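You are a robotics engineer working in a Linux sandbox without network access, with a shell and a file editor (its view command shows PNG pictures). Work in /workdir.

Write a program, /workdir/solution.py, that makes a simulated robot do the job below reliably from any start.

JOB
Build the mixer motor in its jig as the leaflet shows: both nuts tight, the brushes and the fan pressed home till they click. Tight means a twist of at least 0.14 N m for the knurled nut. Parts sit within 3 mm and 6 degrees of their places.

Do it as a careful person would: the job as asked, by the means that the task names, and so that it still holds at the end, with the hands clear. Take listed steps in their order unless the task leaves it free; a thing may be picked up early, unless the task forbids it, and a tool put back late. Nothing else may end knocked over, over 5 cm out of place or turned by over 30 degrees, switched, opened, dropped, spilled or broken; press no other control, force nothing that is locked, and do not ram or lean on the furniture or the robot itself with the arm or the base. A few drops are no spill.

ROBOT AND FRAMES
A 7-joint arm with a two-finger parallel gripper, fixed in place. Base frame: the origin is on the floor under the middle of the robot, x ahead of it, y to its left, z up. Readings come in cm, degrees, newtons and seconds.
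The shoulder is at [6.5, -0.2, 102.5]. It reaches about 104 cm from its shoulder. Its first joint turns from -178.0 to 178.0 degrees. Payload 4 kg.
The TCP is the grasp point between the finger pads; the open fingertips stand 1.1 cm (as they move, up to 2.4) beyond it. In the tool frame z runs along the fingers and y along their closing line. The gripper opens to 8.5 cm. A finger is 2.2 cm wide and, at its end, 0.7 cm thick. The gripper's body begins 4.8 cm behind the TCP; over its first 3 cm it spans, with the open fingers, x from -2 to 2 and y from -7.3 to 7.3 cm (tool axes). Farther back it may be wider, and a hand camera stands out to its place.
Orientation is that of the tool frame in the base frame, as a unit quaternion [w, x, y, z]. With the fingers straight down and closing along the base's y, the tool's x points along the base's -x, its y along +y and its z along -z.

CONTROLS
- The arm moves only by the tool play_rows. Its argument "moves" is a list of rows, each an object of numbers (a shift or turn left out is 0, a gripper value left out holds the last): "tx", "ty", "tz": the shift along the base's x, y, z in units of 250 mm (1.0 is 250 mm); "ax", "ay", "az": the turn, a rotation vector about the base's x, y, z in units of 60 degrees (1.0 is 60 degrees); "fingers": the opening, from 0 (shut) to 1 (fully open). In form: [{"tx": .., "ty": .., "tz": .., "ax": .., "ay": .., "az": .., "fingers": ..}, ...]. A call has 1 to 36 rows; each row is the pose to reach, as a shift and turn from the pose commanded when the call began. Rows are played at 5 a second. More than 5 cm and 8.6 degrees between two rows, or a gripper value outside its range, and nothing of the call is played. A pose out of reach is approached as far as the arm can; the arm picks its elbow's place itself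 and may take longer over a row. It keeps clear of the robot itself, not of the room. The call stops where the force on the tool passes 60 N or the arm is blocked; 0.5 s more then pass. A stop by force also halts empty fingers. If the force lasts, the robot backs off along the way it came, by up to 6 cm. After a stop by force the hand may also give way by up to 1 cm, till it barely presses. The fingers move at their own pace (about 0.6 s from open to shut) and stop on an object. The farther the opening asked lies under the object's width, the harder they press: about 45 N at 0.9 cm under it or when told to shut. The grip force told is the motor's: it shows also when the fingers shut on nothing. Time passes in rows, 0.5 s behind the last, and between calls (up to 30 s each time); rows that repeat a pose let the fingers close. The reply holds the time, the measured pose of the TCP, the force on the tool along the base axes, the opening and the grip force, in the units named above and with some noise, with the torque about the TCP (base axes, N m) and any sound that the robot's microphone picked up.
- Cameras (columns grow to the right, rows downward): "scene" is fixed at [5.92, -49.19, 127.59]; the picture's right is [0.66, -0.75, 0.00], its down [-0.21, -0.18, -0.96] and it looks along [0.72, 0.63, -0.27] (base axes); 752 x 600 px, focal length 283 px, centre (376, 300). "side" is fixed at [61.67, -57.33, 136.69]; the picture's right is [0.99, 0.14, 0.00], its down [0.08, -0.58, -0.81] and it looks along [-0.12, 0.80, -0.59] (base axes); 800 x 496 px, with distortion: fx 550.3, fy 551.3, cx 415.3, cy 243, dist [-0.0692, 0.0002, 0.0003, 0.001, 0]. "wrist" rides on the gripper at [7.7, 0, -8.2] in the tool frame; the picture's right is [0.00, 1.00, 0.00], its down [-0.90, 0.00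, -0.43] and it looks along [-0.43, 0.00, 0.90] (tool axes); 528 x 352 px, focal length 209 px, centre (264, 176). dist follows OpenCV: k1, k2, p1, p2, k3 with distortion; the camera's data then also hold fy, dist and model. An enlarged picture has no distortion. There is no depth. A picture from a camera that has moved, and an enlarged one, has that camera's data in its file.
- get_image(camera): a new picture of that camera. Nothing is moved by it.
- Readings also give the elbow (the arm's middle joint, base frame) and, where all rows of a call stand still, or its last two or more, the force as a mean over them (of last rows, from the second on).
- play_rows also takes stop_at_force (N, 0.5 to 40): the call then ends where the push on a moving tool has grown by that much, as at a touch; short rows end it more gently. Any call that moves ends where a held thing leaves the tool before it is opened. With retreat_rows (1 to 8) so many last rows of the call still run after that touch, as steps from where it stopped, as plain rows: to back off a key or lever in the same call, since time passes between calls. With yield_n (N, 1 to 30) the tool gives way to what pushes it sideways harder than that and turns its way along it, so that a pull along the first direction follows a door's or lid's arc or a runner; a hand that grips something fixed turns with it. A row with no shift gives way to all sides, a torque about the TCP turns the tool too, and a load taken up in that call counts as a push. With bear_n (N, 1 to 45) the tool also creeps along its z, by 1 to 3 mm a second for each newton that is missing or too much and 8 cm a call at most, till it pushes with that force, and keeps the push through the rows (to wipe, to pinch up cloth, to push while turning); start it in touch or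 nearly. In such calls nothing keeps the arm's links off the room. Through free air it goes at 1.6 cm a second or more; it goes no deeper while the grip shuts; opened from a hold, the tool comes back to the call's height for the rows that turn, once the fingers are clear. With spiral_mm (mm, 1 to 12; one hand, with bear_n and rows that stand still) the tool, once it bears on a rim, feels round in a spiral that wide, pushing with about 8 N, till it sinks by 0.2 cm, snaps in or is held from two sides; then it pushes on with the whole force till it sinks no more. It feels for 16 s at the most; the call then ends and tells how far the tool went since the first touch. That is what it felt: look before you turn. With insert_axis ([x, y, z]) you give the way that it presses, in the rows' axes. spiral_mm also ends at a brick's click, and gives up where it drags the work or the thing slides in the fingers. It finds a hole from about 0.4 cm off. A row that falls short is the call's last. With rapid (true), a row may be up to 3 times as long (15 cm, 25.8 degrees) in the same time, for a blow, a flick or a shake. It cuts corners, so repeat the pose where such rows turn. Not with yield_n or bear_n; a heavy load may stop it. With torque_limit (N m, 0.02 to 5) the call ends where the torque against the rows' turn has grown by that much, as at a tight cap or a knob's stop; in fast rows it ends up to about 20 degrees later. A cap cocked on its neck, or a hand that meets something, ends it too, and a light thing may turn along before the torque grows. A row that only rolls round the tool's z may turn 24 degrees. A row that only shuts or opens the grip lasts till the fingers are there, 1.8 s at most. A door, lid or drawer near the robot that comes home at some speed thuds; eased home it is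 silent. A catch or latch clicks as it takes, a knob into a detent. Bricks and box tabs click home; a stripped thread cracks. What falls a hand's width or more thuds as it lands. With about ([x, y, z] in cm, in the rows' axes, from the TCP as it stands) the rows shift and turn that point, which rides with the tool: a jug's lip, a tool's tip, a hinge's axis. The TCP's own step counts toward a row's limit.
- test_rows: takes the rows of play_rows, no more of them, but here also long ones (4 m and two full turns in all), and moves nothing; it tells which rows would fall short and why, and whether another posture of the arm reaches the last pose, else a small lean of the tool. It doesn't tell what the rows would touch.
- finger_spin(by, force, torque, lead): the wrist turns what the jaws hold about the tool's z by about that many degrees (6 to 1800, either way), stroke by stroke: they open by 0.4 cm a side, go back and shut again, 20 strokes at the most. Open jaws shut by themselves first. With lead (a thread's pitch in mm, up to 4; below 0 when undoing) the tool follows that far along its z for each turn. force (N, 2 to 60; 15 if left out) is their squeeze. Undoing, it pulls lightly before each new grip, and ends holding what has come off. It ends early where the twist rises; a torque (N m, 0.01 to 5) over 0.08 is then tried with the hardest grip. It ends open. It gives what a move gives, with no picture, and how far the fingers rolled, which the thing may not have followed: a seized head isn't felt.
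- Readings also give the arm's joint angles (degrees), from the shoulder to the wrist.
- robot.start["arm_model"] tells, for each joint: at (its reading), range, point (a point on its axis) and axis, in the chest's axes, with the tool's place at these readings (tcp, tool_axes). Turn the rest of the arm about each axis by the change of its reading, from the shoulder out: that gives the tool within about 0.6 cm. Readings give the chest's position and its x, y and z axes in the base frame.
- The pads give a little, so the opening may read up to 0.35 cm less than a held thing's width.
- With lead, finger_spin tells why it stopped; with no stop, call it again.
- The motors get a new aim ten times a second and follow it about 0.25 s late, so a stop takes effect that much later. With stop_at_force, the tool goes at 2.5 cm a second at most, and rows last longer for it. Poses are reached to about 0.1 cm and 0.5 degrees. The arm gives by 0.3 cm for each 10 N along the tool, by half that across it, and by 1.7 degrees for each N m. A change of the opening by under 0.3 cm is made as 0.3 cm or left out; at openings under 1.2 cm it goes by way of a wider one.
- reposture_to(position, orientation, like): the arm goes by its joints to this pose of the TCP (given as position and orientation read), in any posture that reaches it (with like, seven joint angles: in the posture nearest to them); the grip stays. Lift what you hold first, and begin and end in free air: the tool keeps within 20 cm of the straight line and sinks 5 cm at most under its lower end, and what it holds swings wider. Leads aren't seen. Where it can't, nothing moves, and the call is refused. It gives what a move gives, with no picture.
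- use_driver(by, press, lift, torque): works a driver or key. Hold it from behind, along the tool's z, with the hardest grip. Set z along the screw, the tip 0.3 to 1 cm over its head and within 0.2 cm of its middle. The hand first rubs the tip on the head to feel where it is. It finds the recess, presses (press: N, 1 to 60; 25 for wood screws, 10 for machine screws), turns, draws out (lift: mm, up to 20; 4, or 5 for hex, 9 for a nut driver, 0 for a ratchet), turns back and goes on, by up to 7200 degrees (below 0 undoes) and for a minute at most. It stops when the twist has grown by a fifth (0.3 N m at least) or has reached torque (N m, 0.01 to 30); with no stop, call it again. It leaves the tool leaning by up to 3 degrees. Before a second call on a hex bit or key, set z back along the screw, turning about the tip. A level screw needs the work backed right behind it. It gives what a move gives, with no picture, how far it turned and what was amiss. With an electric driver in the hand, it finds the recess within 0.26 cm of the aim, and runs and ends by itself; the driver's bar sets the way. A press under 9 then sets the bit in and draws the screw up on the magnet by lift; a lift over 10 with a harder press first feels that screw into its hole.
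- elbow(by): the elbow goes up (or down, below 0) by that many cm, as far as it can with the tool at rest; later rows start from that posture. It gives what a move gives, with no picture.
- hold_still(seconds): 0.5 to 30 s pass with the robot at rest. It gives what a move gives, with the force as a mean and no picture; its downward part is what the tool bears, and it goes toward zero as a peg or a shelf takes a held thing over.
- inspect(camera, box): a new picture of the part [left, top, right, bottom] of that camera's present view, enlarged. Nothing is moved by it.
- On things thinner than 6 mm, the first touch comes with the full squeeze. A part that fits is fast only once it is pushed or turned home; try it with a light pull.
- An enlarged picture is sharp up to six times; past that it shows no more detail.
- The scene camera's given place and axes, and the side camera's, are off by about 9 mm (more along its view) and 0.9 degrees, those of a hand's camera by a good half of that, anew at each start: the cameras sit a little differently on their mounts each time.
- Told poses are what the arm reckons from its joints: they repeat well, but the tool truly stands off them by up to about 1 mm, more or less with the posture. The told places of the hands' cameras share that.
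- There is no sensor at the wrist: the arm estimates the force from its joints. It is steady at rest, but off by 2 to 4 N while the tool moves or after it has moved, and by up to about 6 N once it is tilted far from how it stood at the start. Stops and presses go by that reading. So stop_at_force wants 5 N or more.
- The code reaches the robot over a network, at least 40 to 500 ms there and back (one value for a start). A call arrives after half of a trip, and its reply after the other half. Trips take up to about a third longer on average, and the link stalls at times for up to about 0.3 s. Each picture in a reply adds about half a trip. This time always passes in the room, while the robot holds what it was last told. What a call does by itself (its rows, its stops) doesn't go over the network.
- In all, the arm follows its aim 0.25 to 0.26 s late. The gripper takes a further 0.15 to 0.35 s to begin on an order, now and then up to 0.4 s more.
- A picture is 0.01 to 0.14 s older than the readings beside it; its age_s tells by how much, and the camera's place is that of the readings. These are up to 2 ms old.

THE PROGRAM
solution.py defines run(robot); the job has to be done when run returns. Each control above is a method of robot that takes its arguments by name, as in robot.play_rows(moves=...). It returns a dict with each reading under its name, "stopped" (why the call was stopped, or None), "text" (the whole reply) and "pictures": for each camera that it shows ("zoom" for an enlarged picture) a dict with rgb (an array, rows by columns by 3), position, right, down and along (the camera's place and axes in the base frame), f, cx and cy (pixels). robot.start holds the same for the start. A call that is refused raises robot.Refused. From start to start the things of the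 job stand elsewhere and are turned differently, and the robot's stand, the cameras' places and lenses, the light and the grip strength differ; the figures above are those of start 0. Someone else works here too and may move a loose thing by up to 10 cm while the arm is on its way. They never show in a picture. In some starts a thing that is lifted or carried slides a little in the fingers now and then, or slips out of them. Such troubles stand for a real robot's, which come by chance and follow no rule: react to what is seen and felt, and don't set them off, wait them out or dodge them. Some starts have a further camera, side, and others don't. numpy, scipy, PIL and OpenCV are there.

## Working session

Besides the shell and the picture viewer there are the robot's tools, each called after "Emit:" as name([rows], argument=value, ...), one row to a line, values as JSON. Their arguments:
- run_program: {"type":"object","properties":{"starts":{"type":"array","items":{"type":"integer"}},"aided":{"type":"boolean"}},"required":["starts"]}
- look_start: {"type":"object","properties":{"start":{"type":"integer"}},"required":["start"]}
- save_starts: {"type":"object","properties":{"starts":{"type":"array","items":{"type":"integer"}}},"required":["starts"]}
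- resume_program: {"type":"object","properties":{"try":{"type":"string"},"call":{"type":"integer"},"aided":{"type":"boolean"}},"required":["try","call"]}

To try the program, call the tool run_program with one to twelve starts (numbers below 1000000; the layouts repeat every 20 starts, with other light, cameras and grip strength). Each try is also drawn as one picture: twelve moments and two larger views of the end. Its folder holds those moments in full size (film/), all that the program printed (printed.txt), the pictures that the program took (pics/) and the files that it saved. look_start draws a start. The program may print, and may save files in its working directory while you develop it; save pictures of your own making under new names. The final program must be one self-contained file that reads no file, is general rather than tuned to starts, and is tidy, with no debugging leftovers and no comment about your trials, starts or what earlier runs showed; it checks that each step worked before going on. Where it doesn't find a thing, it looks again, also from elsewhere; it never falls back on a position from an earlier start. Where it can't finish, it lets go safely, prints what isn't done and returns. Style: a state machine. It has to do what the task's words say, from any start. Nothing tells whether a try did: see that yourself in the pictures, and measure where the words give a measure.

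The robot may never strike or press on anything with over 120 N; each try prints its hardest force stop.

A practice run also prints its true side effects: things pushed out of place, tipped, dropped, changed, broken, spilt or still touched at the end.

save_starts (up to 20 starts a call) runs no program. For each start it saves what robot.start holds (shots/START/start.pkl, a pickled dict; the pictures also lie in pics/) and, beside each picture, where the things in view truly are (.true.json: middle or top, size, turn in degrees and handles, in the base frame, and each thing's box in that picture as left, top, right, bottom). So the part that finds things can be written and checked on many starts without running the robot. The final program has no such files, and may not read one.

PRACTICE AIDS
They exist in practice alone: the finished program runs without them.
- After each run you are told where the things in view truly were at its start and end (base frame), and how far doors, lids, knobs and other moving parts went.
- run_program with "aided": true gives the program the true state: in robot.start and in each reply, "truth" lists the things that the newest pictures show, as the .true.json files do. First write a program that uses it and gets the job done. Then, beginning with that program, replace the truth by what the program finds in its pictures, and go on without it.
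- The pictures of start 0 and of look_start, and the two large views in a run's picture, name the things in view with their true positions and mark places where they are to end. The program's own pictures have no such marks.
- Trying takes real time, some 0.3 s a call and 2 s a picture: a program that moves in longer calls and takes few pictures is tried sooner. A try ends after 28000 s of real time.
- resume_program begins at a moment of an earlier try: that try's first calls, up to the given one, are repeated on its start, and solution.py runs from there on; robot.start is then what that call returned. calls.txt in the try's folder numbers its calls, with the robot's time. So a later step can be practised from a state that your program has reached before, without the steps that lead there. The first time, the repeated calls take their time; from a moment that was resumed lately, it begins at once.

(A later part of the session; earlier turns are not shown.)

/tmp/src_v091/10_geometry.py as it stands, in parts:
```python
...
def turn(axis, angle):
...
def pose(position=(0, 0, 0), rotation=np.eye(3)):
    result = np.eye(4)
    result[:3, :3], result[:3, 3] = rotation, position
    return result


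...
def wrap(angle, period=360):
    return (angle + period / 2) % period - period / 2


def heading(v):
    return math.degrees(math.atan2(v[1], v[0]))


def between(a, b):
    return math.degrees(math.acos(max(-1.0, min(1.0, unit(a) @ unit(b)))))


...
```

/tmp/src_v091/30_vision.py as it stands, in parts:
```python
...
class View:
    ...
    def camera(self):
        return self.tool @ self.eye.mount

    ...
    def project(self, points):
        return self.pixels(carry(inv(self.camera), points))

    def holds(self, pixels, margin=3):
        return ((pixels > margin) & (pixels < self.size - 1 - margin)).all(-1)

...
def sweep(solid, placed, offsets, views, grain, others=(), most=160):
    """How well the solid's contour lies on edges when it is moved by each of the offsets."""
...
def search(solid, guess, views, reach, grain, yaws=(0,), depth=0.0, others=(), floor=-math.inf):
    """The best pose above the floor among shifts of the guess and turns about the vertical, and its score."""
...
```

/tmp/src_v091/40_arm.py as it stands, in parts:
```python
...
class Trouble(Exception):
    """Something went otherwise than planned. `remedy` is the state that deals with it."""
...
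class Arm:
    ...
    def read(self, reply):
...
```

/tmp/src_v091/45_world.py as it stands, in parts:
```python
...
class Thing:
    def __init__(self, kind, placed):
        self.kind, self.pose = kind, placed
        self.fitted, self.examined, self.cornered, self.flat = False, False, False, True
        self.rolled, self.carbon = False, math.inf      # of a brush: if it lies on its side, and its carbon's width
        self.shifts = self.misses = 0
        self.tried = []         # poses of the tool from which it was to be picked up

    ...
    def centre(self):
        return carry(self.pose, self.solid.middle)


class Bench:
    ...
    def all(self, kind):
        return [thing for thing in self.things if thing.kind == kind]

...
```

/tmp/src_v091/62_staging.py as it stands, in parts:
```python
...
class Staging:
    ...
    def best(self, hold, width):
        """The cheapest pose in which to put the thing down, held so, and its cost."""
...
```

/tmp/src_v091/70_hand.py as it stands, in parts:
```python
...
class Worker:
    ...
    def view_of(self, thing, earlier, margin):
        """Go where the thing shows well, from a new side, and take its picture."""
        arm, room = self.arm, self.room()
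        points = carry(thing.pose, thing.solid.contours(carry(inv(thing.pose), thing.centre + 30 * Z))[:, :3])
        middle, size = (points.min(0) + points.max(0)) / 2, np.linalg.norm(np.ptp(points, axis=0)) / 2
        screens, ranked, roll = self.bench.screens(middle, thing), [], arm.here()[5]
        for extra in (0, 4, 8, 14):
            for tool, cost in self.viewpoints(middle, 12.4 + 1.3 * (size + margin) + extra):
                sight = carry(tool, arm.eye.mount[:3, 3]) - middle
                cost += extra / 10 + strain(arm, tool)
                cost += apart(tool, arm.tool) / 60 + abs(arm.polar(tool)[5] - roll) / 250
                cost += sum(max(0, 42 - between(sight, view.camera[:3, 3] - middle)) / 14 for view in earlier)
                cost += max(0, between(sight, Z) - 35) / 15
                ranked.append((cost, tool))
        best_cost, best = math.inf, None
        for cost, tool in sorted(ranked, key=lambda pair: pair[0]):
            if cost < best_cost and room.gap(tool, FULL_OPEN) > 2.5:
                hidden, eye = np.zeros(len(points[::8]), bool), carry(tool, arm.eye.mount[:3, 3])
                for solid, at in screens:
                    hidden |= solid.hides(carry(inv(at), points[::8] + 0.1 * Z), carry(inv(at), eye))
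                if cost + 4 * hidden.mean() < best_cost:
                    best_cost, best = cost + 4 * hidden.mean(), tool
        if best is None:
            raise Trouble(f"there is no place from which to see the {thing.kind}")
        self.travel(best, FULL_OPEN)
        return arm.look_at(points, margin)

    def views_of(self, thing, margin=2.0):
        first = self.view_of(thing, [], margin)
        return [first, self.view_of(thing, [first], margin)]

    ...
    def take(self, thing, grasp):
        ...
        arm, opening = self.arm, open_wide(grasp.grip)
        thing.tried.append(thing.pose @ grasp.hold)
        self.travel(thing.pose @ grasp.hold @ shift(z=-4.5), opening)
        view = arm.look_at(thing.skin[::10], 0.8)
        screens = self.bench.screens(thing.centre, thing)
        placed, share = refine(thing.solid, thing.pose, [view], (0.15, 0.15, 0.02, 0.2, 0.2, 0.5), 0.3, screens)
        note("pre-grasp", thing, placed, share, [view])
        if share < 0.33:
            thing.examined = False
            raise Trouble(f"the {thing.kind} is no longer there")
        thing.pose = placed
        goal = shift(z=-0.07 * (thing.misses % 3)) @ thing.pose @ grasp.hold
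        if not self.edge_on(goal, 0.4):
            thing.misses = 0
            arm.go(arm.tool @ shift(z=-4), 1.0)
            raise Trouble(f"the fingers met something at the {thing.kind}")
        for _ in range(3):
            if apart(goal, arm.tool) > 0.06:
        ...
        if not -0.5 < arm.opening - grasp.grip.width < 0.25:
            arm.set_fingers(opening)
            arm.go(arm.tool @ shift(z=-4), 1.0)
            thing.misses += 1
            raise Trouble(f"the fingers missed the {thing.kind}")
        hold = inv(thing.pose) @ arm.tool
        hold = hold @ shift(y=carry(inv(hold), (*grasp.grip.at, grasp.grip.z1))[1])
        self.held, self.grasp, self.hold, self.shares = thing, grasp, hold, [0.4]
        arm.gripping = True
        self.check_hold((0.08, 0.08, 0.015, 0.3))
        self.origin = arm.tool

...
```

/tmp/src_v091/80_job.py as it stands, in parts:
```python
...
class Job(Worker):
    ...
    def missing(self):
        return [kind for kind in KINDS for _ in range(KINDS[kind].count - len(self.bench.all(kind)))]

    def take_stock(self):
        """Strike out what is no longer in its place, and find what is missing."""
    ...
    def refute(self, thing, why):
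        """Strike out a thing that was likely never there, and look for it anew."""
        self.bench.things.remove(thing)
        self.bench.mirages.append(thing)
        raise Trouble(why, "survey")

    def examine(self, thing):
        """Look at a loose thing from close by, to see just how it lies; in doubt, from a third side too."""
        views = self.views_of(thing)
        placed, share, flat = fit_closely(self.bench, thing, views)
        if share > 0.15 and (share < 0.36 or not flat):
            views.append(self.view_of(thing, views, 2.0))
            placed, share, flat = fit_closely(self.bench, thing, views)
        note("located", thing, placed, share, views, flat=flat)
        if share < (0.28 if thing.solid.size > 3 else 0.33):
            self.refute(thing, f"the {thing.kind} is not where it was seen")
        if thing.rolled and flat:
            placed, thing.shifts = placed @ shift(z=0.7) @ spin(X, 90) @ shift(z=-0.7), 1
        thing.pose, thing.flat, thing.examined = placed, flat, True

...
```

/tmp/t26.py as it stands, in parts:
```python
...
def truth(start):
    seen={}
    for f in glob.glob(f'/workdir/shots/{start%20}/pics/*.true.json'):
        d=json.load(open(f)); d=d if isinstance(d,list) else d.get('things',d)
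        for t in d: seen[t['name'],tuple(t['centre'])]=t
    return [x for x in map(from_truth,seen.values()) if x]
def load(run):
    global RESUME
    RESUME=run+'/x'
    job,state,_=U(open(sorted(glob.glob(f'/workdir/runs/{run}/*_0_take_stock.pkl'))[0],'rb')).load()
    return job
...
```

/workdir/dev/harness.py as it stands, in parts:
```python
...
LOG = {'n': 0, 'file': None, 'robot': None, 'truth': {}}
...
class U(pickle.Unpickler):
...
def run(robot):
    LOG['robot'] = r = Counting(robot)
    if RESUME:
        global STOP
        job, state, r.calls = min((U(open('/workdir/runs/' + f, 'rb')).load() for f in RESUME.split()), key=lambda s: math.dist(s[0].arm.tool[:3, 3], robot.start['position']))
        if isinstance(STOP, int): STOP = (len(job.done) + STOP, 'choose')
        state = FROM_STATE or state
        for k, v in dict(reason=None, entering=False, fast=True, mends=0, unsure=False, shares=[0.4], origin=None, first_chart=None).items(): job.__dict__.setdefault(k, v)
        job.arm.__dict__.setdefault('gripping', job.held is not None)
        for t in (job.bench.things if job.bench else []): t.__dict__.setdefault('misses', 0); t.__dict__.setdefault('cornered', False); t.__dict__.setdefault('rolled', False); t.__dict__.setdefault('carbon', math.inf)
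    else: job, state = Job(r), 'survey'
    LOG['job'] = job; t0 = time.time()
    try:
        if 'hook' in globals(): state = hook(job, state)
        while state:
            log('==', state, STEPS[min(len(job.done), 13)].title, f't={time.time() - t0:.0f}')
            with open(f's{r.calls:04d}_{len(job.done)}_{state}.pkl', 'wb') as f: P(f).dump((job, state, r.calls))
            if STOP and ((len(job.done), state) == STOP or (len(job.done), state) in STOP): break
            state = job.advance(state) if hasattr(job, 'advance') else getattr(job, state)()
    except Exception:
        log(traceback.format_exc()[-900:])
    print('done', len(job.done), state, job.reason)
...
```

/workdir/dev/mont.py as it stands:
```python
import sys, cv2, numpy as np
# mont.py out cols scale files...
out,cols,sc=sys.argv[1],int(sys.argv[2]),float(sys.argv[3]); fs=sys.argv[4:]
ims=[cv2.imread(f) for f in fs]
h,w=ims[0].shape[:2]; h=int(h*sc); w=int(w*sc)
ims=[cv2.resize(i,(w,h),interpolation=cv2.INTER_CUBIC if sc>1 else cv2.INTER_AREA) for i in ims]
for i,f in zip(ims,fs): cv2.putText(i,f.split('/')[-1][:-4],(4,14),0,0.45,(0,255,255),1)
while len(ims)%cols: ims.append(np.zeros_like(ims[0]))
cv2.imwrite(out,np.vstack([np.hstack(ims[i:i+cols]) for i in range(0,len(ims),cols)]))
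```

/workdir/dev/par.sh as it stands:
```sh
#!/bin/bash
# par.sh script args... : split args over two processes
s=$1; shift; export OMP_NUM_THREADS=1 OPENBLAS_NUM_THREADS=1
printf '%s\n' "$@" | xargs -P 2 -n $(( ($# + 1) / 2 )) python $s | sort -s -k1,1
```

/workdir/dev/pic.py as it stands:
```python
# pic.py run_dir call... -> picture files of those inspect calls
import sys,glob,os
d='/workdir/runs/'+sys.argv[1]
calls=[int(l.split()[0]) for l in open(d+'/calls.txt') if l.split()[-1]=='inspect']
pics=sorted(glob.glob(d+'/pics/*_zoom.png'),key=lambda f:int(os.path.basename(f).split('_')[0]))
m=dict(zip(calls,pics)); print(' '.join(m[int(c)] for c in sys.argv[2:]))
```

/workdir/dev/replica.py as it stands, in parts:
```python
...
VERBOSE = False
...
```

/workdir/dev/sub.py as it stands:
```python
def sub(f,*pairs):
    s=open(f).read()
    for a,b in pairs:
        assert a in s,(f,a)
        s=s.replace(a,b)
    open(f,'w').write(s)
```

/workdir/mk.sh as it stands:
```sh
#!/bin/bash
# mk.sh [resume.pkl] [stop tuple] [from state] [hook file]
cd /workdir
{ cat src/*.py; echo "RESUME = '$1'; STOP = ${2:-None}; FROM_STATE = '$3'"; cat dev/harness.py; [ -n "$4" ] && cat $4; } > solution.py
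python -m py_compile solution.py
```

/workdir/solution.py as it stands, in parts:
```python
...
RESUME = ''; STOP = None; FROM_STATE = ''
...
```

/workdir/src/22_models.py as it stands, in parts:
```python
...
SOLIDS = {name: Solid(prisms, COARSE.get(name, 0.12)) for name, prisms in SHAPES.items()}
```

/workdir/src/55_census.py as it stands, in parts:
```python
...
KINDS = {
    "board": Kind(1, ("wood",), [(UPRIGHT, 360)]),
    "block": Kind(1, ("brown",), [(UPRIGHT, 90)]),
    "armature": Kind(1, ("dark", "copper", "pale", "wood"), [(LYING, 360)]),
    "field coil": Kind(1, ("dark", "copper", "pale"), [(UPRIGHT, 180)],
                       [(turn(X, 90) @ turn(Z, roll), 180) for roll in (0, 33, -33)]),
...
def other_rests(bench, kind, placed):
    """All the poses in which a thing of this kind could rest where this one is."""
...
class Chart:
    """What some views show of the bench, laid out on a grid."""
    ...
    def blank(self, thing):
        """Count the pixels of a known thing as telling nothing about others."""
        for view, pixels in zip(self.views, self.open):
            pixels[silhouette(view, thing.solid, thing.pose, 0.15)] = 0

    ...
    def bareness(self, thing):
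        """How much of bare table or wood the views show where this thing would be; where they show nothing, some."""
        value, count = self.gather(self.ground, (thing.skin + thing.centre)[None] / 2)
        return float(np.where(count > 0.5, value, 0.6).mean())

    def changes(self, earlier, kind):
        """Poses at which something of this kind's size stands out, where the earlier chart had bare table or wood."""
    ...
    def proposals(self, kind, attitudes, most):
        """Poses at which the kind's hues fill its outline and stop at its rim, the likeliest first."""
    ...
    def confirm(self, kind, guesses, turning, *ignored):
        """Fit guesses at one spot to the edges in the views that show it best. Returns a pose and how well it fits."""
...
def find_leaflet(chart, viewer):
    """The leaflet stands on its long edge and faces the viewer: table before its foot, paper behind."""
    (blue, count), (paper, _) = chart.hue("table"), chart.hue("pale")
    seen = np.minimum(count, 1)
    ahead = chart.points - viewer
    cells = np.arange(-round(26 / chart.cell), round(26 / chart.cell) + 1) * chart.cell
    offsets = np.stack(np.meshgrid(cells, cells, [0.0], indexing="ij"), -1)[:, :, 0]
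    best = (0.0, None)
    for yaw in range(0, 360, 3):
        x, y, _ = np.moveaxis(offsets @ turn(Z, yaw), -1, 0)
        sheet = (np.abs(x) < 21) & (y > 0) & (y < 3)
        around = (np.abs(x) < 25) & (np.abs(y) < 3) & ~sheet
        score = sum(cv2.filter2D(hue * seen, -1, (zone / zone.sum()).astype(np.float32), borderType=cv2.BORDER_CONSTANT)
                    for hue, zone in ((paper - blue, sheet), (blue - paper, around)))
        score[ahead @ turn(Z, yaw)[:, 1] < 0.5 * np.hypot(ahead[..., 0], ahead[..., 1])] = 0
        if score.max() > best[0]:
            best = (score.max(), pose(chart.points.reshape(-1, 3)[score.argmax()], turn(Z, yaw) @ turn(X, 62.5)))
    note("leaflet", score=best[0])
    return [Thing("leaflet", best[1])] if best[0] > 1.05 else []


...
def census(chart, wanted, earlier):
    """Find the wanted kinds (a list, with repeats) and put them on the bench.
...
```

```bash
cd /workdir; python - <<'E'
exec(open('dev/sub.py').read())
sub('src/45_world.py',
('''        self.shifts = self.misses = 0
''','''        self.shifts = self.misses = self.doubts = 0
'''))
sub('src/70_hand.py',
('''        if best is None:
            raise Trouble(f"there is no place''','''        if best is None:
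            thing.doubts += 1
            raise Trouble(f"there is no place'''),
('''            thing.examined = False
            raise Trouble(f"the {thing.kind} is no longer there")''','''            thing.examined, thing.doubts = False, thing.doubts + 1
            raise Trouble(f"the {thing.kind} is no longer there")'''),
('''        arm.gripping = True
''','''        arm.gripping, thing.doubts = True, 0
'''))
sub('src/80_job.py',
('''        views = self.views_of(thing)
        placed, share, flat = fit_closely''','''        if thing.doubts > 2:
            self.refute(thing, f"the {thing.kind} can't be made out")
        views = self.views_of(thing)
        placed, share, flat = fit_closely'''))
sub('dev/harness.py',("t.__dict__.setdefault('misses', 0);","t.__dict__.setdefault('misses', 0); t.__dict__.setdefault('doubts', 0);"))
E
sleep 100; cat /tmp/c40.txt; ps aux | grep t27 | head -3 | cut -c1-100
```

```text
agent    20712  0.0  0.1   5260  4224 ?        S    11:56   0:00 bash dev/par.sh /tmp/t27.py 077_sta
agent    20716  0.0  0.0   3528  2408 ?        S    11:56   0:00 xargs -P 2 -n 18 python /tmp/t27.py
```

```bash
cd /workdir; cat dev/close.py; for s in 415 418; do python dev/close.py 091_start$s 120 215 | tr '\n' ';' | cut -c1-1500; echo; done
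```

```text
# close.py run_dir : list inspect calls that are not survey views (call, time, camera position, file)
import sys,glob,os,json
d='/workdir/runs/'+sys.argv[1]
calls=[(int(l.split()[0]),float(l.split()[1])) for l in open(d+'/calls.txt') if l.split()[-1]=='inspect']
pics=sorted(glob.glob(d+'/pics/*_zoom.png'),key=lambda f:int(os.path.basename(f).split('_')[0]))
lo,hi=(int(a) for a in sys.argv[2:4]); n=0
for (c,t),f in zip(calls,pics):
    if not lo<=c<=hi: continue
    z=json.load(open(f[:-3]+'json')); z=z.get('camera',z)
    p,a=z['position'],z['along']
    import numpy as np
    from PIL import Image
    w,h=Image.open(f).size
    ray=np.array(a)+np.array(z['right'])*(w/2-z['cx'])/z['f']+np.array(z['down'])*(h/2-z['cy'])/z['f']
    hit=np.array(p)+ray*(73.5-p[2])/ray[2]
    if p[2]>111 and w/h>1.45 and abs(z['f']/ (209*2)-1)<0.12: n+=1; continue
    if n: print('   survey x',n); n=0
    print(c,int(t),'z%.0f'%p[2],np.round(hit[:2]),end=' | ')
124 213 z87 [42. 28.] | 126 215 z91 [42. 28.] | 128 233 z90 [31. 38.] | 129 233 z90 [31. 38.] | 134 237 z89 [31. 38.] | 177 286 z99 [30. 39.] | 181 307 z99 [33. 39.] | 183 313 z93 [ 0. 64.] | 185 319 z93 [-1. 64.] | 187 321 z99 [ 5. 73.] | 189 326 z99 [ 5. 72.] | 191 333 z94 [ 4. 72.] | 193 350 z89 [ 6. 73.] | 198 356 z84 [ 6. 73.] | 200 358 z88 [ 5. 72.] | 202 367 z87 [51. 40.] | 206 371 z84 [51. 40.] | 211 382 z93 [ 0. 64.] | 213 385 z92 [ 0. 63.] | 215 389 z87 [ 0. 64.] | 

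121 206 z91 [52. 27.] | 127 213 z87 [52. 27.] | 129 215 z91 [51. 27.] | 131 228 z90 [38. 38.] | 132 228 z90 [38. 38.] | 139 234 z89 [38. 38.] | 169 270 z96 [38. 39.] | 171 275 z96 [37. 38.] | 173 279 z94 [ 7. 69.] | 175 282 z93 [ 7. 69.] | 177 289 z87 [ 7. 69.] | 180 294 z83 [ 7. 69.] | 182 296 z87 [10. 69.] | 185 311 z101 [48. 28.] | 186 311 z101 [43. 33.] | 190 315 z100 [47. 29.] | 197 332 z102 [38. 37.] | 199 339 z97 [39. 41.] | 201 344 z97 [46. 60.] | 203 349 z97 [47. 57.] | 205 353 z91 [45. 57.] | 208 356 z98 [46. 58.] | 210 361 z93 [46. 61.] | 213 375 z95 [48. 58.] | 
```

```bash
cd /workdir; python dev/mont.py /tmp/m1.png 4 0.6 $(python dev/pic.py 091_start415 177 181) $(python dev/pic.py 091_start418 169 171); sleep 45; cat /tmp/c40.txt
```

```text
L00 073_start360 32s boa 86|86 sle 95/73|60  
L01 071_start341 32s boa 91|91  
L01 055_start221 31s boa 88|88  
L02 061_start322 31s blo 93|93  
L02 072_start362 32s blo 97|97  
L03 071_start343 33s   
L03 077_start403 32s arm 54|41  
L04 054_start204 33s boa 84|84 bea 77/70|56 sle 88/47|52 MISS ['sleeve']
L04 071_start344 32s boa 83|83 bea 73/65|52 sle 80/57|47  
L05 077_start405 33s blo 96|96  
L05 073_start365 27s blo 99|99  
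L06 072_start366 31s blo 97|97  
L06 054_start206 32s blo 97|97  
L07 073_start307 31s blo 97|97  
L07 072_start367 31s blo 97|97  
L08 059_start248 31s boa 89|89  
L08 072_start368 33s boa 88|88  
L09 072_start369 32s boa 87|87 blo 99|99 bru 69|53 MISS ['brush']
L09 054_start209 31s boa 85|85 blo 97|97 bru 66|49 MISS ['brush']
L10 072_start370 32s   
L10 052_start110 31s   
L11 061_start331 31s boa 85|85  
L11 060_start311 33s boa 85|85  
L12 073_start332 31s arm 53|39  
L13 061_start333 32s blo 86|86 arm 51|42 bea 71/69|59  
L13 060_start313 34s blo 100|100  
L14 073_start314 31s blo 92|92 fie 60|45  
L14 072_start374 30s blo 99|99  
L15 073_start335 31s boa 85|85  
L16 061_start336 31s boa 86|86  
L16 060_start316 27s boa 86|86  
L17 061_start337 32s   
L17 072_start377 28s   
L18 073_start338 31s boa 85|85  
L19 061_start339 29s boa 90|90  
L19 060_start319 33s boa 89|89  
```

View /tmp/m1.png

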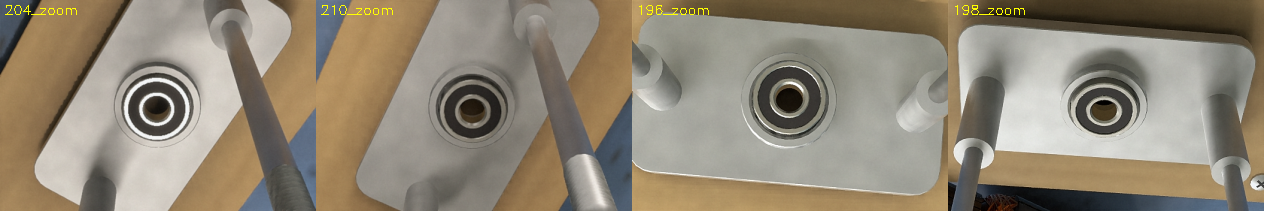

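```bash
cd /workdir; ./mk.sh; cat > /tmp/t28.py <<'E'
exec(open('/workdir/dev/replica.py').read())
class R: calls=0; start={}
LOG['robot']=R(); RESUME='077_start403/x'; VERBOSE=True
job,state,_=U(open('runs/092_start403/s0250_1_take_stock.pkl','rb')).load()
bench=job.bench; bench.things.remove(bench.all('armature')[0]); views=job.views
print(job.missing())
t0=time.time(); job.take_stock(); print(time.time()-t0,[(t.kind,t.centre.round(1).tolist()) for t in bench.things[-2:]])
bench.things.pop()
chart=Chart(bench, views, job.jig.centre, 62); census(chart,[],None)
P0=np.array((23,58.9,73.1))
for grp in (KINDS['bearing'].rests,KINDS['bearing'].falls):
    pr=chart.proposals('bearing',grp,300); print(len(pr),[(i,round(h,2),g[:3,3]) for i,(h,g,_) in enumerate(pr) if np.linalg.norm(g[:3,3]-P0)<3])
pl,e=chart.confirm('bearing',other_rests(bench,'bearing',pose(P0)),False); th=Thing('bearing',pl); print(th.centre,pl[:3,2],e,job.first_chart.bareness(th),chart.bareness(th))
print('changes', [g[:3,3] for g in chart.changes(job.first_chart,'bearing')])
vs=sorted(views,key=lambda v: between(v.camera[:3,3]-P0,Z)-90*v.holds(v.project(np.array([P0])),30)[0])[:4]; ims=[]
for v in vs:
    u,w=v.project(P0[None])[0].astype(int); ims.append(cv2.resize(cv2.getRectSubPix(v.rgb,(80,80),(int(u),int(w))),None,fx=3,fy=3))
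cv2.imwrite('/tmp/m1.png',np.hstack(ims)[...,::-1])
E
python /tmp/t28.py
```

```text
['armature', 'bearing']
    [('armature', np.float64(0.56), [37.5, 59.8, 73.8]), ('armature', np.float64(0.48), [72.6, 64.6, 73.4]), ('armature', np.float64(0.37), [73.1, 64.2, 73.8]), ('armature', np.float64(0.3), [37.4, 42.9, 73.4]), ('armature', np.float64(0.29), [72.3, 60.6, 73.8])]
    [('bearing', np.float64(0.85), [74.6, 63.6, 73.5]), ('bearing', np.float64(0.8), [74.7, 64.0, 72.9]), ('bearing', np.float64(0.69), [76.8, 59.4, 73.5]), ('bearing', np.float64(0.67), [75.3, 61.6, 73.1]), ('bearing', np.float64(0.65), [67.4, 52.4, 73.1])]
16.203803777694702 [('armature', [37.5, 59.8, 73.8]), ('bearing', [74.6, 63.6, 73.5])]
40 [(7, np.float64(0.32), array([23.14, 59.  , 72.  ]))]
71 [(12, np.float64(0.49), array([23.04, 58.42, 73.1 ]))]
[24.  59.1 73.3] [0.71 0.71 0.  ] 0.31984034056968164 0.7105079889297485 0.8397265076637268
changes [array([74.74, 60.6 , 71.65]), array([22.74, 58.6 , 71.65]), array([71.14, 65.  , 71.65]), array([77.94, 61.  , 71.65])]
```

View /tmp/m1.png

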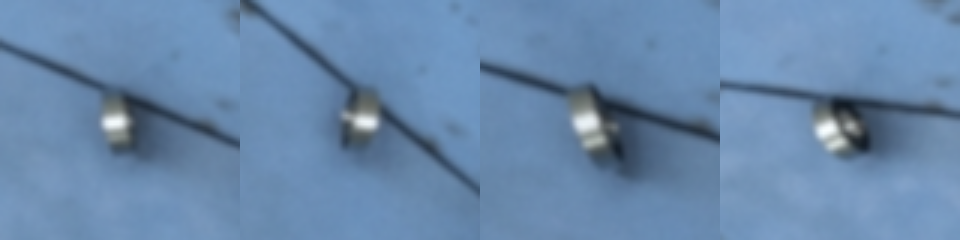

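```bash
cd /workdir; cat > /tmp/t29.py <<'E'
import sys; args=sys.argv[1:]
exec(open('/tmp/t26.py').read())
for run in args:
    st=int(run.split('start')[1]); T=[t for t in truth(st) if t.kind=='leaflet']
    job=load(run); bench=job.bench
    L=find_leaflet(Chart(bench, job.views, job.jig.centre, 70, 0.8), job.arm.shoulder)
    if not L: print(run,'none'); continue
    p0=L[0].pose; t0=time.time()
    p1,s=search(SOLIDS['leaflet'],p0,job.views,5,0.4,(-3,-1.5,0,1.5,3))
    f=lambda p:np.r_[turn(Z,-heading(p0[:,0]))[:2]@(p[:3,3]-p0[:3,3]),wrap(heading(p[:,0])-heading(p0[:,0]))].round(1)
    print(f'L{st%20:02d}',run,f(p1),round(s,2),round(float(sweep(SOLIDS['leaflet'],p0,np.zeros((1,3)),job.views,0.4)[0]),2),'true',[f(t.pose) for t in T],f'{time.time()-t0:.1f}s',flush=True)
E
bash dev/par.sh /tmp/t29.py $(cat /tmp/list40)
```

```text
L00 073_start360 [0.4 0.  0. ] 0.83 0.74 true [] 0.2s
L01 071_start341 [0. 0. 0.] 0.81 0.81 true [] 0.1s
L01 055_start221 [ 1.4 -0.1  0. ] 0.83 0.61 true [] 0.1s
L02 061_start322 [-0.6  0.1 -1.5] 0.78 0.76 true [] 0.1s
L02 072_start362 [0. 0. 0.] 0.78 0.78 true [] 0.1s
L03 071_start343 [ 0.   0.  -1.5] 0.81 0.66 true [] 0.1s
L03 077_start403 [1.1 0.  1.5] 0.75 0.52 true [] 0.2s
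L04 054_start204 [-0.4 -0.2  0. ] 0.83 0.71 true [] 0.1s
L04 071_start344 [-0.5  0.2  0. ] 0.8 0.62 true [] 0.2s
L05 077_start405 [-0.3  0.3  0. ] 0.75 0.74 true [] 0.2s
L05 073_start365 [0. 0. 0.] 0.79 0.79 true [] 0.2s
L06 054_start206 [ 0.9 -0.1  1.5] 0.78 0.49 true [] 0.1s
L06 072_start366 [ 0.9 -0.1  1.5] 0.81 0.5 true [] 0.1s
L07 073_start307 [-0.9  0.2  0. ] 0.82 0.62 true [] 0.2s
L07 072_start367 [0.3 0.3 0. ] 0.85 0.72 true [] 0.1s
L08 059_start248 [1.1 0.3 0. ] 0.78 0.54 true [] 0.1s
L08 072_start368 [0. 0. 0.] 0.77 0.77 true [] 0.1s
L09 072_start369 [0.3 0.3 0. ] 0.82 0.68 true [] 0.1s
L09 054_start209 [0.3 0.3 0. ] 0.85 0.8 true [] 0.1s
L10 072_start370 [0. 0. 0.] 0.81 0.81 true [] 0.2s
L10 052_start110 [0. 0. 0.] 0.84 0.84 true [] 0.1s
L11 061_start331 [-0.6  0.1  1.5] 0.78 0.55 true [] 0.1s
L11 060_start311 [-0.3 -0.3  1.5] 0.84 0.66 true [] 0.1s
L12 073_start332 [-0.2  0.3  0. ] 0.74 0.69 true [] 0.2s
L13 061_start333 [0.5 0.2 0. ] 0.81 0.69 true [] 0.1s
L13 060_start313 [0.9 0.1 0. ] 0.79 0.6 true [] 0.1s
L14 073_start314 [-0.6 -0.  -1.5] 0.86 0.69 true [] 0.1s
L14 072_start374 [ 0.6  0.  -1.5] 0.82 0.6 true [] 0.1s
L15 073_start335 [ 0.3 -0.3  0. ] 0.8 0.68 true [] 0.2s
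L16 061_start336 [ 0.4 -0.2  1.5] 0.83 0.61 true [] 0.1s
L16 060_start316 [ 0.4 -0.2  1.5] 0.79 0.66 true [] 0.1s
L17 061_start337 [ 0.   0.  -1.5] 0.83 0.81 true [] 0.1s
L17 072_start377 [0. 0. 0.] 0.81 0.81 true [] 0.1s
L18 073_start338 [0.6 0.  0. ] 0.82 0.66 true [] 0.1s
L19 061_start339 [ 0.3 -0.3 -1.5] 0.8 0.69 true [] 0.1s
L19 060_start319 [ 0.9 -0.2 -1.5] 0.77 0.58 true [] 0.1s
```

```bash
cd /workdir; python - <<'E'
exec(open('dev/sub.py').read())
sub('src/55_census.py',
('''    return [Thing("leaflet", best[1])] if best[0] > 1.05 else []
''','''    if best[0] < 1.05:
        return []
    return [Thing("leaflet", search(SOLIDS["leaflet"], best[1], chart.views, 2.4, 0.3, np.arange(-2, 2.1, 0.5))[0])]
'''),
('''thing.pose, 0.15)] = 0''','''thing.pose, 0.5 if thing.kind == "leaflet" else 0.15)] = 0'''))
sub('/tmp/t28.py',('print(job.missing())','bench.things.remove(bench.all("leaflet")[0])'))
E
./mk.sh; python /tmp/t28.py
```

```text
    [('armature', np.float64(0.56), [37.5, 59.8, 73.8]), ('armature', np.float64(0.3), [37.4, 42.9, 73.4]), ('armature', np.float64(0.26), [57.4, 28.6, 73.4]), ('armature', np.float64(0.22), [41.3, 32.9, 73.4])]
    [('bearing', np.float64(0.67), [75.3, 61.6, 73.1]), ('bearing', np.float64(0.67), [46.5, 38.8, 73.4]), ('bearing', np.float64(0.58), [22.9, 58.8, 72.8]), ('bearing', np.float64(0.52), [8.5, 66.0, 72.8]), ('bearing', np.float64(0.52), [41.1, 44.2, 73.1])]
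17.757423400878906 [('armature', [37.5, 59.8, 73.8]), ('bearing', [75.3, 61.6, 73.1])]
29 [(2, np.float64(0.32), array([23.14, 59.  , 72.  ]))]
58 [(1, np.float64(0.49), array([23.04, 58.42, 73.1 ]))]
[24.  59.1 73.3] [0.71 0.71 0.  ] 0.31984034056968164 0.7105079889297485 0.8397265076637268
changes [array([22.74, 58.6 , 71.65]), array([74.74, 60.6 , 71.65]), array([78.74, 60.6 , 71.65]), array([46.34, 39.  , 72.45])]
```

```bash
cd /workdir; cat > /tmp/h4.py <<'E'
def hook(job, state):
    job.bench.things = [t for t in job.bench.things if t.kind not in ('armature', 'leaflet')]
    return state
E
./mk.sh "092_start403/s0250_1_take_stock.pkl" 1 "" /tmp/h4.py
```

```text
(no output)
```

Emit:
resume_program(try="092_start403", call=250)

```text
start 403: the program ran to its end; ended at 498 s after 69 calls; force stops 0; side effects: none; picture: runs/093_start403/film.png
truly, at the start (base frame, cm): lower bracket middle [20.1, 60.5, 80.3], turned -160.0 degrees; sealed bearing middle [46.5, 38.8, 73.7], turned -45.0 degrees; mixer armature middle [37.5, 59.9, 73.8], turned 75.0 degrees; air baffle middle [5.9, 68.6, 72.8], turned -45.0 degrees; field coil middle [43.4, 67.3, 75.6], turned 142.0 degrees; upper bracket middle [42.4, 52.0, 73.7], turned -149.0 degrees; sealed bearing middle [50.8, 34.5, 73.7], turned -45.0 degrees; spacer sleeve middle [19.5, 50.3, 74.1], turned -149.0 degrees; spacer sleeve middle [33.4, 36.5, 74.1], turned -144.0 degrees; knurled nut middle [24.2, 49.5, 72.8], turned -159.0 degrees; carbon brush middle [59.4, 37.2, 72.7], turned -50.0 degrees; knurled nut middle [62.6, 46.0, 72.8], turned -173.0 degrees; carbon brush middle [66.2, 43.6, 72.7], turned -30.0 degrees; cooling fan middle [56.3, 18.0, 72.8], turned -105.0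 degrees; drilled block middle [18.2, 74.8, 73.2], turned -45.0 degrees
truly, at the end (base frame, cm): lower bracket middle [35.2, 49.4, 81.3], turned 135.0 degrees; sealed bearing middle [23.0, 58.9, 73.1], turned -105.0 degrees; mixer armature middle [37.5, 59.9, 73.8], turned 75.0 degrees; air baffle middle [5.9, 68.6, 72.8], turned -45.0 degrees; field coil middle [43.4, 67.3, 75.6], turned 142.0 degrees; upper bracket middle [68.0, 22.5, 73.7], turned -150.0 degrees; sealed bearing middle [35.2, 49.4, 75.1], turned -32.0 degrees; spacer sleeve middle [19.5, 50.3, 74.1], turned -149.0 degrees; spacer sleeve middle [33.4, 36.5, 74.1], turned -144.0 degrees; knurled nut middle [24.2, 49.5, 72.8], turned -159.0 degrees; carbon brush middle [59.4, 37.2, 72.7], turned -50.0 degrees; knurled nut middle [62.6, 46.0, 72.8], turned -173.0 degrees; carbon brush middle [66.2, 43.6, 72.7], turned -30.0 degrees; cooling fan middle [56.3, 18.0, 72.8], turned -105.0 degrees; parts board middle [48.3, 32.1, 73.0], turned -45.0 degrees; leaflet middle [58.1, 73.5, 85.3], turned -44.0 degrees
done 2 choose None
```

```bash
cd /workdir; grep -v -E "push|anchor" runs/093_start403/log.txt | cut -c1-190 | head -50; ls runs/093_start403/*.pkl | tail -3
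```

```text
[250] == take_stock lower bearing t=0
[250] leaflet score=1.4423509
[250] stock arma99.0 bear99.0 missing []
[250] == choose lower bearing t=18
[255] located bearing share 0.58 at [50.73 34.61 73.75] moved [-0.    0.01 -0.  ] rot [-0.   -0.    5.82] flat=True
[255] == plan lower bearing t=28
[255] grasp kind=bearing staging=False pitch=35 hold=[-0.52 -0.33  2.84] polar=[ 37.74  55.96  76.24  -0.   -35.     0.  ]
[255] == pick lower bearing t=29
[257] pre-grasp bearing share 0.66 at [50.76 34.57 73.75] moved [ 0.03 -0.04 -0.01] rot [-0.   -0.01  0.  ] 
[259] closed width=2.16 want=2.20 force=[-1.1 -0.6  1.4] err=[0.01 0.01 0.  ]
[260] in hand bearing share 0.75 at [50.75 34.55 73.73] moved [-0.01 -0.02 -0.02] rot [-0.1   0.06 -0.03] by=0.01 slid=[0. 0. 0.] turn=[-0.02 -0.02  0.  ]
[261] == bring lower bearing t=35
[262] in hand bearing share 0.75 at [50.73 34.51 77.78] moved [-0.04 -0.05  4.03] rot [-0.3   0.31 -0.05] by=0.01 slid=[ 0.01 -0.    0.01] turn=[-0.02 -0.33 -0.  ]
[262] placing cost=0.49 drop=0.27 polar=[ 59.61  56.73  77.55  -8.8  -33.94 -14.15]
[262] convey costs=[ 168.43  423.44  139.83  264.41  928.38 1136.04] stop=[ 43.61  65.    79.32  -8.8  -33.94 -14.15]
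[265] == aim lower bearing t=54
[266] in hand bearing share 0.74 at [35.15 49.44 76.68] moved [-15.6   14.91  -1.09] rot [ 0.47 -0.42  7.52] by=0.01 slid=[ 0.01 -0.    0.01] turn=[-0.01 -0.13 -0.  ]
[270] aimed gap=0.35 off=[0.   0.02 0.06]
[271] in hand bearing share 0.78 at [35.16 49.5  75.89] moved [-0.    0.07 -0.81] rot [ 0.43 -0.72  0.06] by=0.03 slid=[-0.04  0.   -0.01] turn=[-0.    1.26  0.  ]
[271] == insert lower bearing t=58
[273] inserted short=0.42 force=[-0.5 -1.2  1.3] off=[-0.02 -0.02  0.43]
[301] == seat lower bearing t=89
[313] seated aside=0 left=0.04
[314] == verify lower bearing t=104
[319] verified bearing share 0.77 at [35.14 49.38 75.03] moved [ 0.01  0.03 -0.02] rot [ 0.8  -0.43  0.  ] local=[-0.02  0.04  1.68] tilt=0.92
[319] == choose air baffle t=110
runs/093_start403/s0301_1_seat.pkl
runs/093_start403/s0314_1_verify.pkl
runs/093_start403/s0319_2_choose.pkl
```

```bash
cd /workdir; cat > /tmp/h4.py <<'E'
def hook(job, state):
    job.bench.things = [t for t in job.bench.things if t.kind not in ('armature', 'leaflet')]
    job.bench.all('bearing')[0].fitted = True
    return state
E
./mk.sh "092_start403/s0250_1_take_stock.pkl" 1 "" /tmp/h4.py
```

```text
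(no output)
```

Emit:
resume_program(try="092_start403", call=250)

```text
start 403: the program ran to its end; ended at 1356 s after 593 calls; force stops 0; side effects: none; picture: runs/094_start403/film.png
truly, at the start (base frame, cm): lower bracket middle [20.1, 60.5, 80.3], turned -160.0 degrees; sealed bearing middle [46.5, 38.8, 73.7], turned -45.0 degrees; mixer armature middle [37.5, 59.9, 73.8], turned 75.0 degrees; air baffle middle [5.9, 68.6, 72.8], turned -45.0 degrees; field coil middle [43.4, 67.3, 75.6], turned 142.0 degrees; upper bracket middle [42.4, 52.0, 73.7], turned -149.0 degrees; sealed bearing middle [50.8, 34.5, 73.7], turned -45.0 degrees; spacer sleeve middle [19.5, 50.3, 74.1], turned -149.0 degrees; spacer sleeve middle [33.4, 36.5, 74.1], turned -144.0 degrees; knurled nut middle [24.2, 49.5, 72.8], turned -159.0 degrees; carbon brush middle [59.4, 37.2, 72.7], turned -50.0 degrees; knurled nut middle [62.6, 46.0, 72.8], turned -173.0 degrees; carbon brush middle [66.2, 43.6, 72.7], turned -30.0 degrees; cooling fan middle [56.3, 18.0, 72.8], turned -105.0 degrees; drilled block middle [18.2, 74.8, 73.2], turned -45.0 degrees
truly, at the end (base frame, cm): lower bracket middle [35.2, 49.4, 81.3], turned 135.0 degrees; sealed bearing middle [35.3, 49.4, 75.1], turned 8.0 degrees; mixer armature middle [37.5, 59.9, 73.8], turned 75.0 degrees; air baffle middle [5.9, 68.6, 72.8], turned -45.0 degrees; field coil middle [43.4, 67.3, 75.6], turned 142.0 degrees; upper bracket middle [68.0, 22.5, 73.7], turned -150.0 degrees; sealed bearing middle [50.8, 34.5, 73.7], turned -45.0 degrees; spacer sleeve middle [19.5, 50.3, 74.1], turned -149.0 degrees; spacer sleeve middle [33.4, 36.5, 74.1], turned -144.0 degrees; knurled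 nut middle [24.2, 49.5, 72.8], turned -159.0 degrees; carbon brush middle [59.4, 37.2, 72.7], turned -50.0 degrees; knurled nut middle [62.6, 46.0, 72.8], turned -173.0 degrees; carbon brush middle [66.2, 43.6, 72.7], turned -30.0 degrees; cooling fan middle [56.3, 18.0, 72.8], turned -105.0 degrees; parts board middle [48.3, 32.1, 73.0], turned -45.0 degrees; leaflet middle [58.1, 73.5, 85.3], turned -44.0 degrees
done 2 choose the bearing is not where it was seen
```

```bash
cd /workdir; grep -v -E "push|anchor" runs/094_start403/log.txt | cut -c1-190 | head -90
```

```text
[250] == take_stock lower bearing t=0
[250] leaflet score=1.4423509
[250] stock arma99.0 bear99.0 missing []
[250] == choose lower bearing t=18
[257] located bearing share 0.34 at [77.44 62.58 72.55] moved [ 2.1   0.99 -0.56] rot [17.68  6.7  -0.11] flat=False
[257] == plan lower bearing t=38
[257] TROUBLE in plan: there is no way to grasp the bearing 
[257] == recover lower bearing t=38
[257] == choose lower bearing t=38
[263] located bearing share 0.29 at [76.56 62.8  72.4 ] moved [-0.88  0.21 -0.15] rot [ 4.45 -3.05 -1.82] flat=False
[263] TROUBLE in choose: the bearing is not where it was seen 
[263] == survey lower bearing t=53
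[315] == take_stock lower bearing t=81
[315] stock bear99.0 missing []
[315] == choose lower bearing t=90
[322] located bearing share 0.42 at [22.91 58.99 73.1 ] moved [-0.03  0.19  0.35] rot [-119.12   16.    119.13] flat=False
[322] == plan lower bearing t=103
[322] grasp kind=bearing staging=True pitch=60 hold=[-1.67  0.    2.2 ] polar=[ 75.73  61.39  74.78 -30.     0.53  88.99]
[322] == pick lower bearing t=144
[325] pre-grasp bearing share 0.64 at [23.   58.88 73.1 ] moved [ 0.09 -0.11 -0.01] rot [-0.   -0.   -0.02] 
[327] closed width=2.16 want=2.20 force=[ 0.6 -0.3 -0.3] err=[0.01 0.   0.01]
[328] in hand bearing share 0.77 at [23.1  58.84 73.09] moved [ 0.11 -0.04 -0.01] rot [-0.04  0.01 -0.09] by=0.09 slid=[-0.07  0.02  0.04] turn=[-0.01 -0.   -0.  ]
[329] STOP play_rows stopped in row 5: the held thing left the tool; the commanded pose is now the measured one
[329] LOST width=1.04 asked=1.20 at=[21.25 59.41 77.64] text=stopped in row 5: the held thing left the tool; the commanded pose is now the measured one heard=[]
[329] TROUBLE in pick: the part slipped out of the fingers 
[329] == slipped lower bearing t=161
[330] == survey lower bearing t=162
[385] == take_stock lower bearing t=188
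[385] stock bear99.0 missing []
[385] == choose lower bearing t=196
[391] located bearing share 0.41 at [76.85 63.11 72.46] moved [ 1.16  0.95 -0.24] rot [15.24  8.06  5.36] flat=False
[391] == plan lower bearing t=212
[391] TROUBLE in plan: there is no way to grasp the bearing 
[391] == recover lower bearing t=212
[391] == choose lower bearing t=212
[397] located bearing share 0.31 at [76.57 62.78 72.52] moved [-0.27 -0.33  0.05] rot [-1.25  1.79  0.61] flat=False
[397] TROUBLE in choose: the bearing is not where it was seen 
[397] == survey lower bearing t=227
[453] == take_stock lower bearing t=259
[453] stock bear99.0 missing []
[453] == choose lower bearing t=267
[461] located bearing share 0.20 at [42.5  87.16 73.11] moved [1.93 1.51 0.  ] rot [ 0.2  -0.19 -4.95] flat=False
[461] TROUBLE in choose: the bearing is not where it was seen 
[461] == survey lower bearing t=281
[518] == take_stock lower bearing t=308
[518] stock bear99.0 missing []
[518] == choose lower bearing t=316
[524] located bearing share 0.27 at [77.98 64.05 72.9 ] moved [ 1.89  2.09 -0.4 ] rot [ 5.08 19.94  7.74] flat=False
[524] TROUBLE in choose: the bearing is not where it was seen 
[524] == survey lower bearing t=332
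[581] == take_stock lower bearing t=363
[581] stock bear99.0 missing []
[581] == choose lower bearing t=371
[587] located bearing share 0.31 at [77.52 62.57 72.76] moved [-0.17 -1.59  0.06] rot [ 34.6  -14.97   1.09] flat=False
[587] TROUBLE in choose: the bearing is not where it was seen 
[587] == survey lower bearing t=386
[639] == take_stock lower bearing t=414
[639] stock bear99.0 missing []
[639] == choose lower bearing t=422
[646] located bearing share 0.42 at [42.94 87.51 72.42] moved [-0.24 -0.73 -0.29] rot [-3.17 -4.95 -3.79] flat=False
[646] == plan lower bearing t=439
[646] TROUBLE in plan: there is no way to grasp the bearing 
[646] == recover lower bearing t=439
[646] == choose lower bearing t=439
[652] located bearing share 0.75 at [39.57 84.21 73.74] moved [-3.37 -3.3   1.33] rot [-16.76  16.75  -2.45] flat=False
[652] == plan lower bearing t=451
[652] TROUBLE in plan: there is no way to grasp the bearing 
[652] == survey lower bearing t=452
[707] == take_stock lower bearing t=483
[707] stock bear99.0 missing []
[707] == choose lower bearing t=492
[713] located bearing share 0.13 at [46.49 38.64 73.85] moved [-0.05 -0.16  0.49] rot [ 56.32  61.64 -95.61] flat=False
[713] TROUBLE in choose: the bearing is not where it was seen 
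[713] == survey lower bearing t=506
[764] == take_stock lower bearing t=533
[764] stock bear99.0 missing []
[764] == choose lower bearing t=541
[771] located bearing share 0.39 at [22.91 58.82 73.11] moved [-0.03  0.22  0.35] rot [-119.16   15.89  119.16] flat=False
[771] == plan lower bearing t=560
[771] grasp kind=bearing staging=True pitch=60 hold=[-1.67 -0.    2.2 ] polar=[ 75.69  61.22  74.78 -30.     0.46  89.12]
[771] == pick lower bearing t=602
[774] pre-grasp bearing share 0.65 at [23.04 58.74 73.1 ] moved [ 0.13 -0.08 -0.01] rot [-0.   -0.01  0.  ] 
[779] closed width=2.16 want=2.20 force=[-0.5 -1.1 -1.1] err=[-0.04 -0.   -0.  ]
[780] in hand bearing share 0.78 at [23.03 58.72 73.09] moved [-0.01 -0.02 -0.01] rot [-0.01 -0.02 -0.01] by=0.02 slid=[0.01 0.02 0.  ] turn=[-0.01 -0.02  0.  ]
[781] == set_down lower bearing t=621
[782] in hand bearing share 0.77 at [23.03 58.7  77.07] moved [-0.   -0.06  3.98] rot [ 0.04  0.18 -0.01] by=0.01 slid=[-0.01  0.    0.01] turn=[-0.01  0.17  0.  ]
[782] set down back=False at=[20.   61.27 74.31] polar=[ 77.12  62.87  74.31 -44.4  -40.51 -47.41]
[784] in hand bearing share 0.80 at [21.6  62.1  75.26] moved [-1.44  3.37 -1.84] rot [ 107.31   14.04 -100.75] by=0.02 slid=[-0.01 -0.    0.02] turn=[-0.01 -0.07 -0.  ]
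[788] in hand bearing share 0.82 at [21.54 62.11 72.41] moved [-0.07  0.03 -2.87] rot [ 0.26 -0.07 -0.56] by=0.04 slid=[-0.02  0.    0.03] turn=[-0.01 -0.19 -0.  ]
[790] == choose lower bearing t=637
```

```bash
cd /workdir; python dev/mont.py /tmp/m1.png 2 0.55 runs/094_start403/n0391_located.jpg runs/094_start403/n0646_located.jpg runs/094_start403/n0652_located.jpg runs/094_start403/n0771_located.jpg; grep -n "def spare" -A16 src/40_arm.py; ls runs/*/s*_take_stock.pkl | awk -F/ '$2>"050"' | grep -v "_0_take" | wc -l
```

```text
98:    def spare(self, tool):
99-        """How much reach is to spare (cm), at the elbow or at the wrist."""
100-        x, y, z = (tool[:3, 3] - self.hand * tool[:3, 2] - self.shoulder).tolist()
101-        out, length, a, b = math.hypot(x, y), math.hypot(x, y, z), self.upper_arm, self.forearm
102-        cosine = (b * b + length * length - a * a) / (2 * b * length)
103-        droop = math.acos(min(1.0, max(-1.0, cosine))) - math.asin(z / length)
104-        fold = between((x, y, -out * math.tan(droop)) if droop < math.pi / 2 else -Z, tool[:3, 2])
105-        return min(a + b - 0.6 - length, length - 27, out - 20, (114 - fold) / 3)
106-
107-    # -- moving
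108-
109-    def play(self, poses, opening=None, base=None, **options):
110-        """Play poses as rows. They count from the measured pose unless `base` is given."""
111-        base = self.tool if base is None else base
112-        if opening is not None:
113-            self.asked = float(np.clip(opening, 0, FULL_OPEN))
114-        for first in range(0, len(poses), 36):
531
```

View /tmp/m1.png

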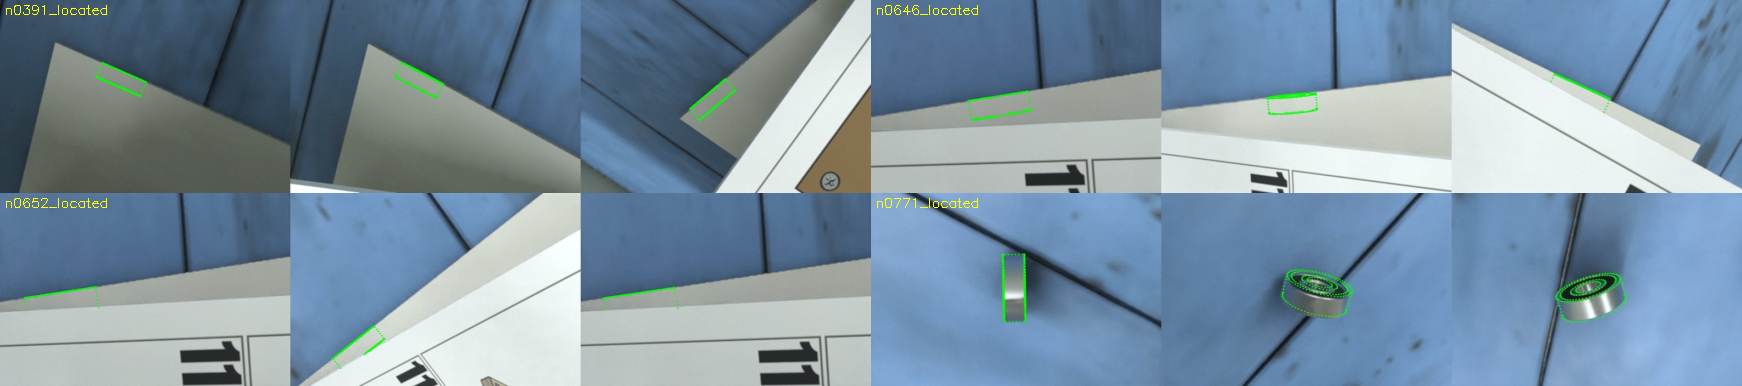

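```bash
cd /workdir; cat dev/t_novel.py; grep -n "things.remove\|things = \|leaflet" src/*.py; ls runs/0[6-9]*/s*_take_stock.pkl | grep -v "_0_take" | awk -F/ '{print $2}' | uniq -c | awk '{printf "%s:%s ", $2, $1}'
```

```text
exec(open('/workdir/dev/tools.py').read())
import re,time
def drop_cases(run='055'):
    out=[]
    for d in sorted(glob.glob(f'/workdir/runs/{run}_start*')):
        L=open(d+'/log.txt').read().split('\n'); first=None
        for l in L:
            m=re.match(r'\[(\d+)\] (DROP|== take_stock|RESULT) (.*)',l)
            if not m: continue
            if m[2]=='DROP': first='wait'; drop=m[3]
            elif m[2]=='== take_stock' and first=='wait': first=int(m[1])
            elif m[2]=='RESULT':
                if isinstance(first,int): out.append((glob.glob(f'{d}/s{first:04d}_*_take_stock.pkl')[0],drop,m[3]))
                first=None
    return out
def topdown(chart,level=0.0):
    ch=[chart.gather([v.rgb[...,c].astype(np.float32) for v in chart.views],chart.points+level*Z)[0] for c in range(3)]
    return np.dstack(ch).clip(0,255).astype(np.uint8)
if __name__=='__main__':
    for i,c in enumerate(drop_cases()):
        if 'searches 2 ' not in c[2]: print(i,c[0][14:],c[1],'|',c[2][:60])
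src/00_head.py:1:"""Builds the mixer motor in its jig, in the leaflet's order.
src/22_models.py:24:    "leaflet": [Prism(42, 29.7, 0.02, -0.2, 0, (0, 14.85))],
src/22_models.py:56:COARSE = {"jig": 0.25, "board": 0.25, "block": 0.25, "leaflet": 0.6}
src/55_census.py:90:            pixels[silhouette(view, thing.solid, thing.pose, 0.5 if thing.kind == "leaflet" else 0.15)] = 0
src/55_census.py:205:def find_leaflet(chart, viewer):
src/55_census.py:206:    """The leaflet stands on its long edge and faces the viewer: table before its foot, paper behind."""
src/55_census.py:222:    note("leaflet", score=best[0])
src/55_census.py:225:    return [Thing("leaflet", search(SOLIDS["leaflet"], best[1], chart.views, 2.4, 0.3, np.arange(-2, 2.1, 0.5))[0])]
src/80_job.py:70:        self.bench.things.remove(thing)
src/80_job.py:148:        if not bench.all("leaflet"):
src/80_job.py:149:            bench.things += find_leaflet(Chart(bench, self.views, self.jig.centre, 70, 0.8), self.arm.shoulder)
src/80_job.py:152:        bench.things = [thing for thing in bench.things
src/80_job.py:157:        return "survey" if self.searches == 1 and (self.missing() or not bench.all("leaflet")) else "choose"
src/80_job.py:161:        self.bench.things.remove(thing)
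src/80_job.py:309:            self.bench.things.remove(thing)
src/80_job.py:698:            self.bench.things.remove(thing)
060_start307:9 060_start314:5 061_start325:1 061_start332:3 061_start335:3 061_start336:1 061_start337:2 061_start338:75 061_start339:1 064_start337:1 071_start343:2 072_start360:3 072_start365:12 072_start368:1 072_start369:1 072_start370:1 073_start205:12 073_start307:3 073_start332:13 073_start338:9 073_start360:4 073_start365:1 075_start332:1 079_start403:2 084_start403:12 085_start403:3 092_start403:1 093_start403:1 094_start403:9 
```

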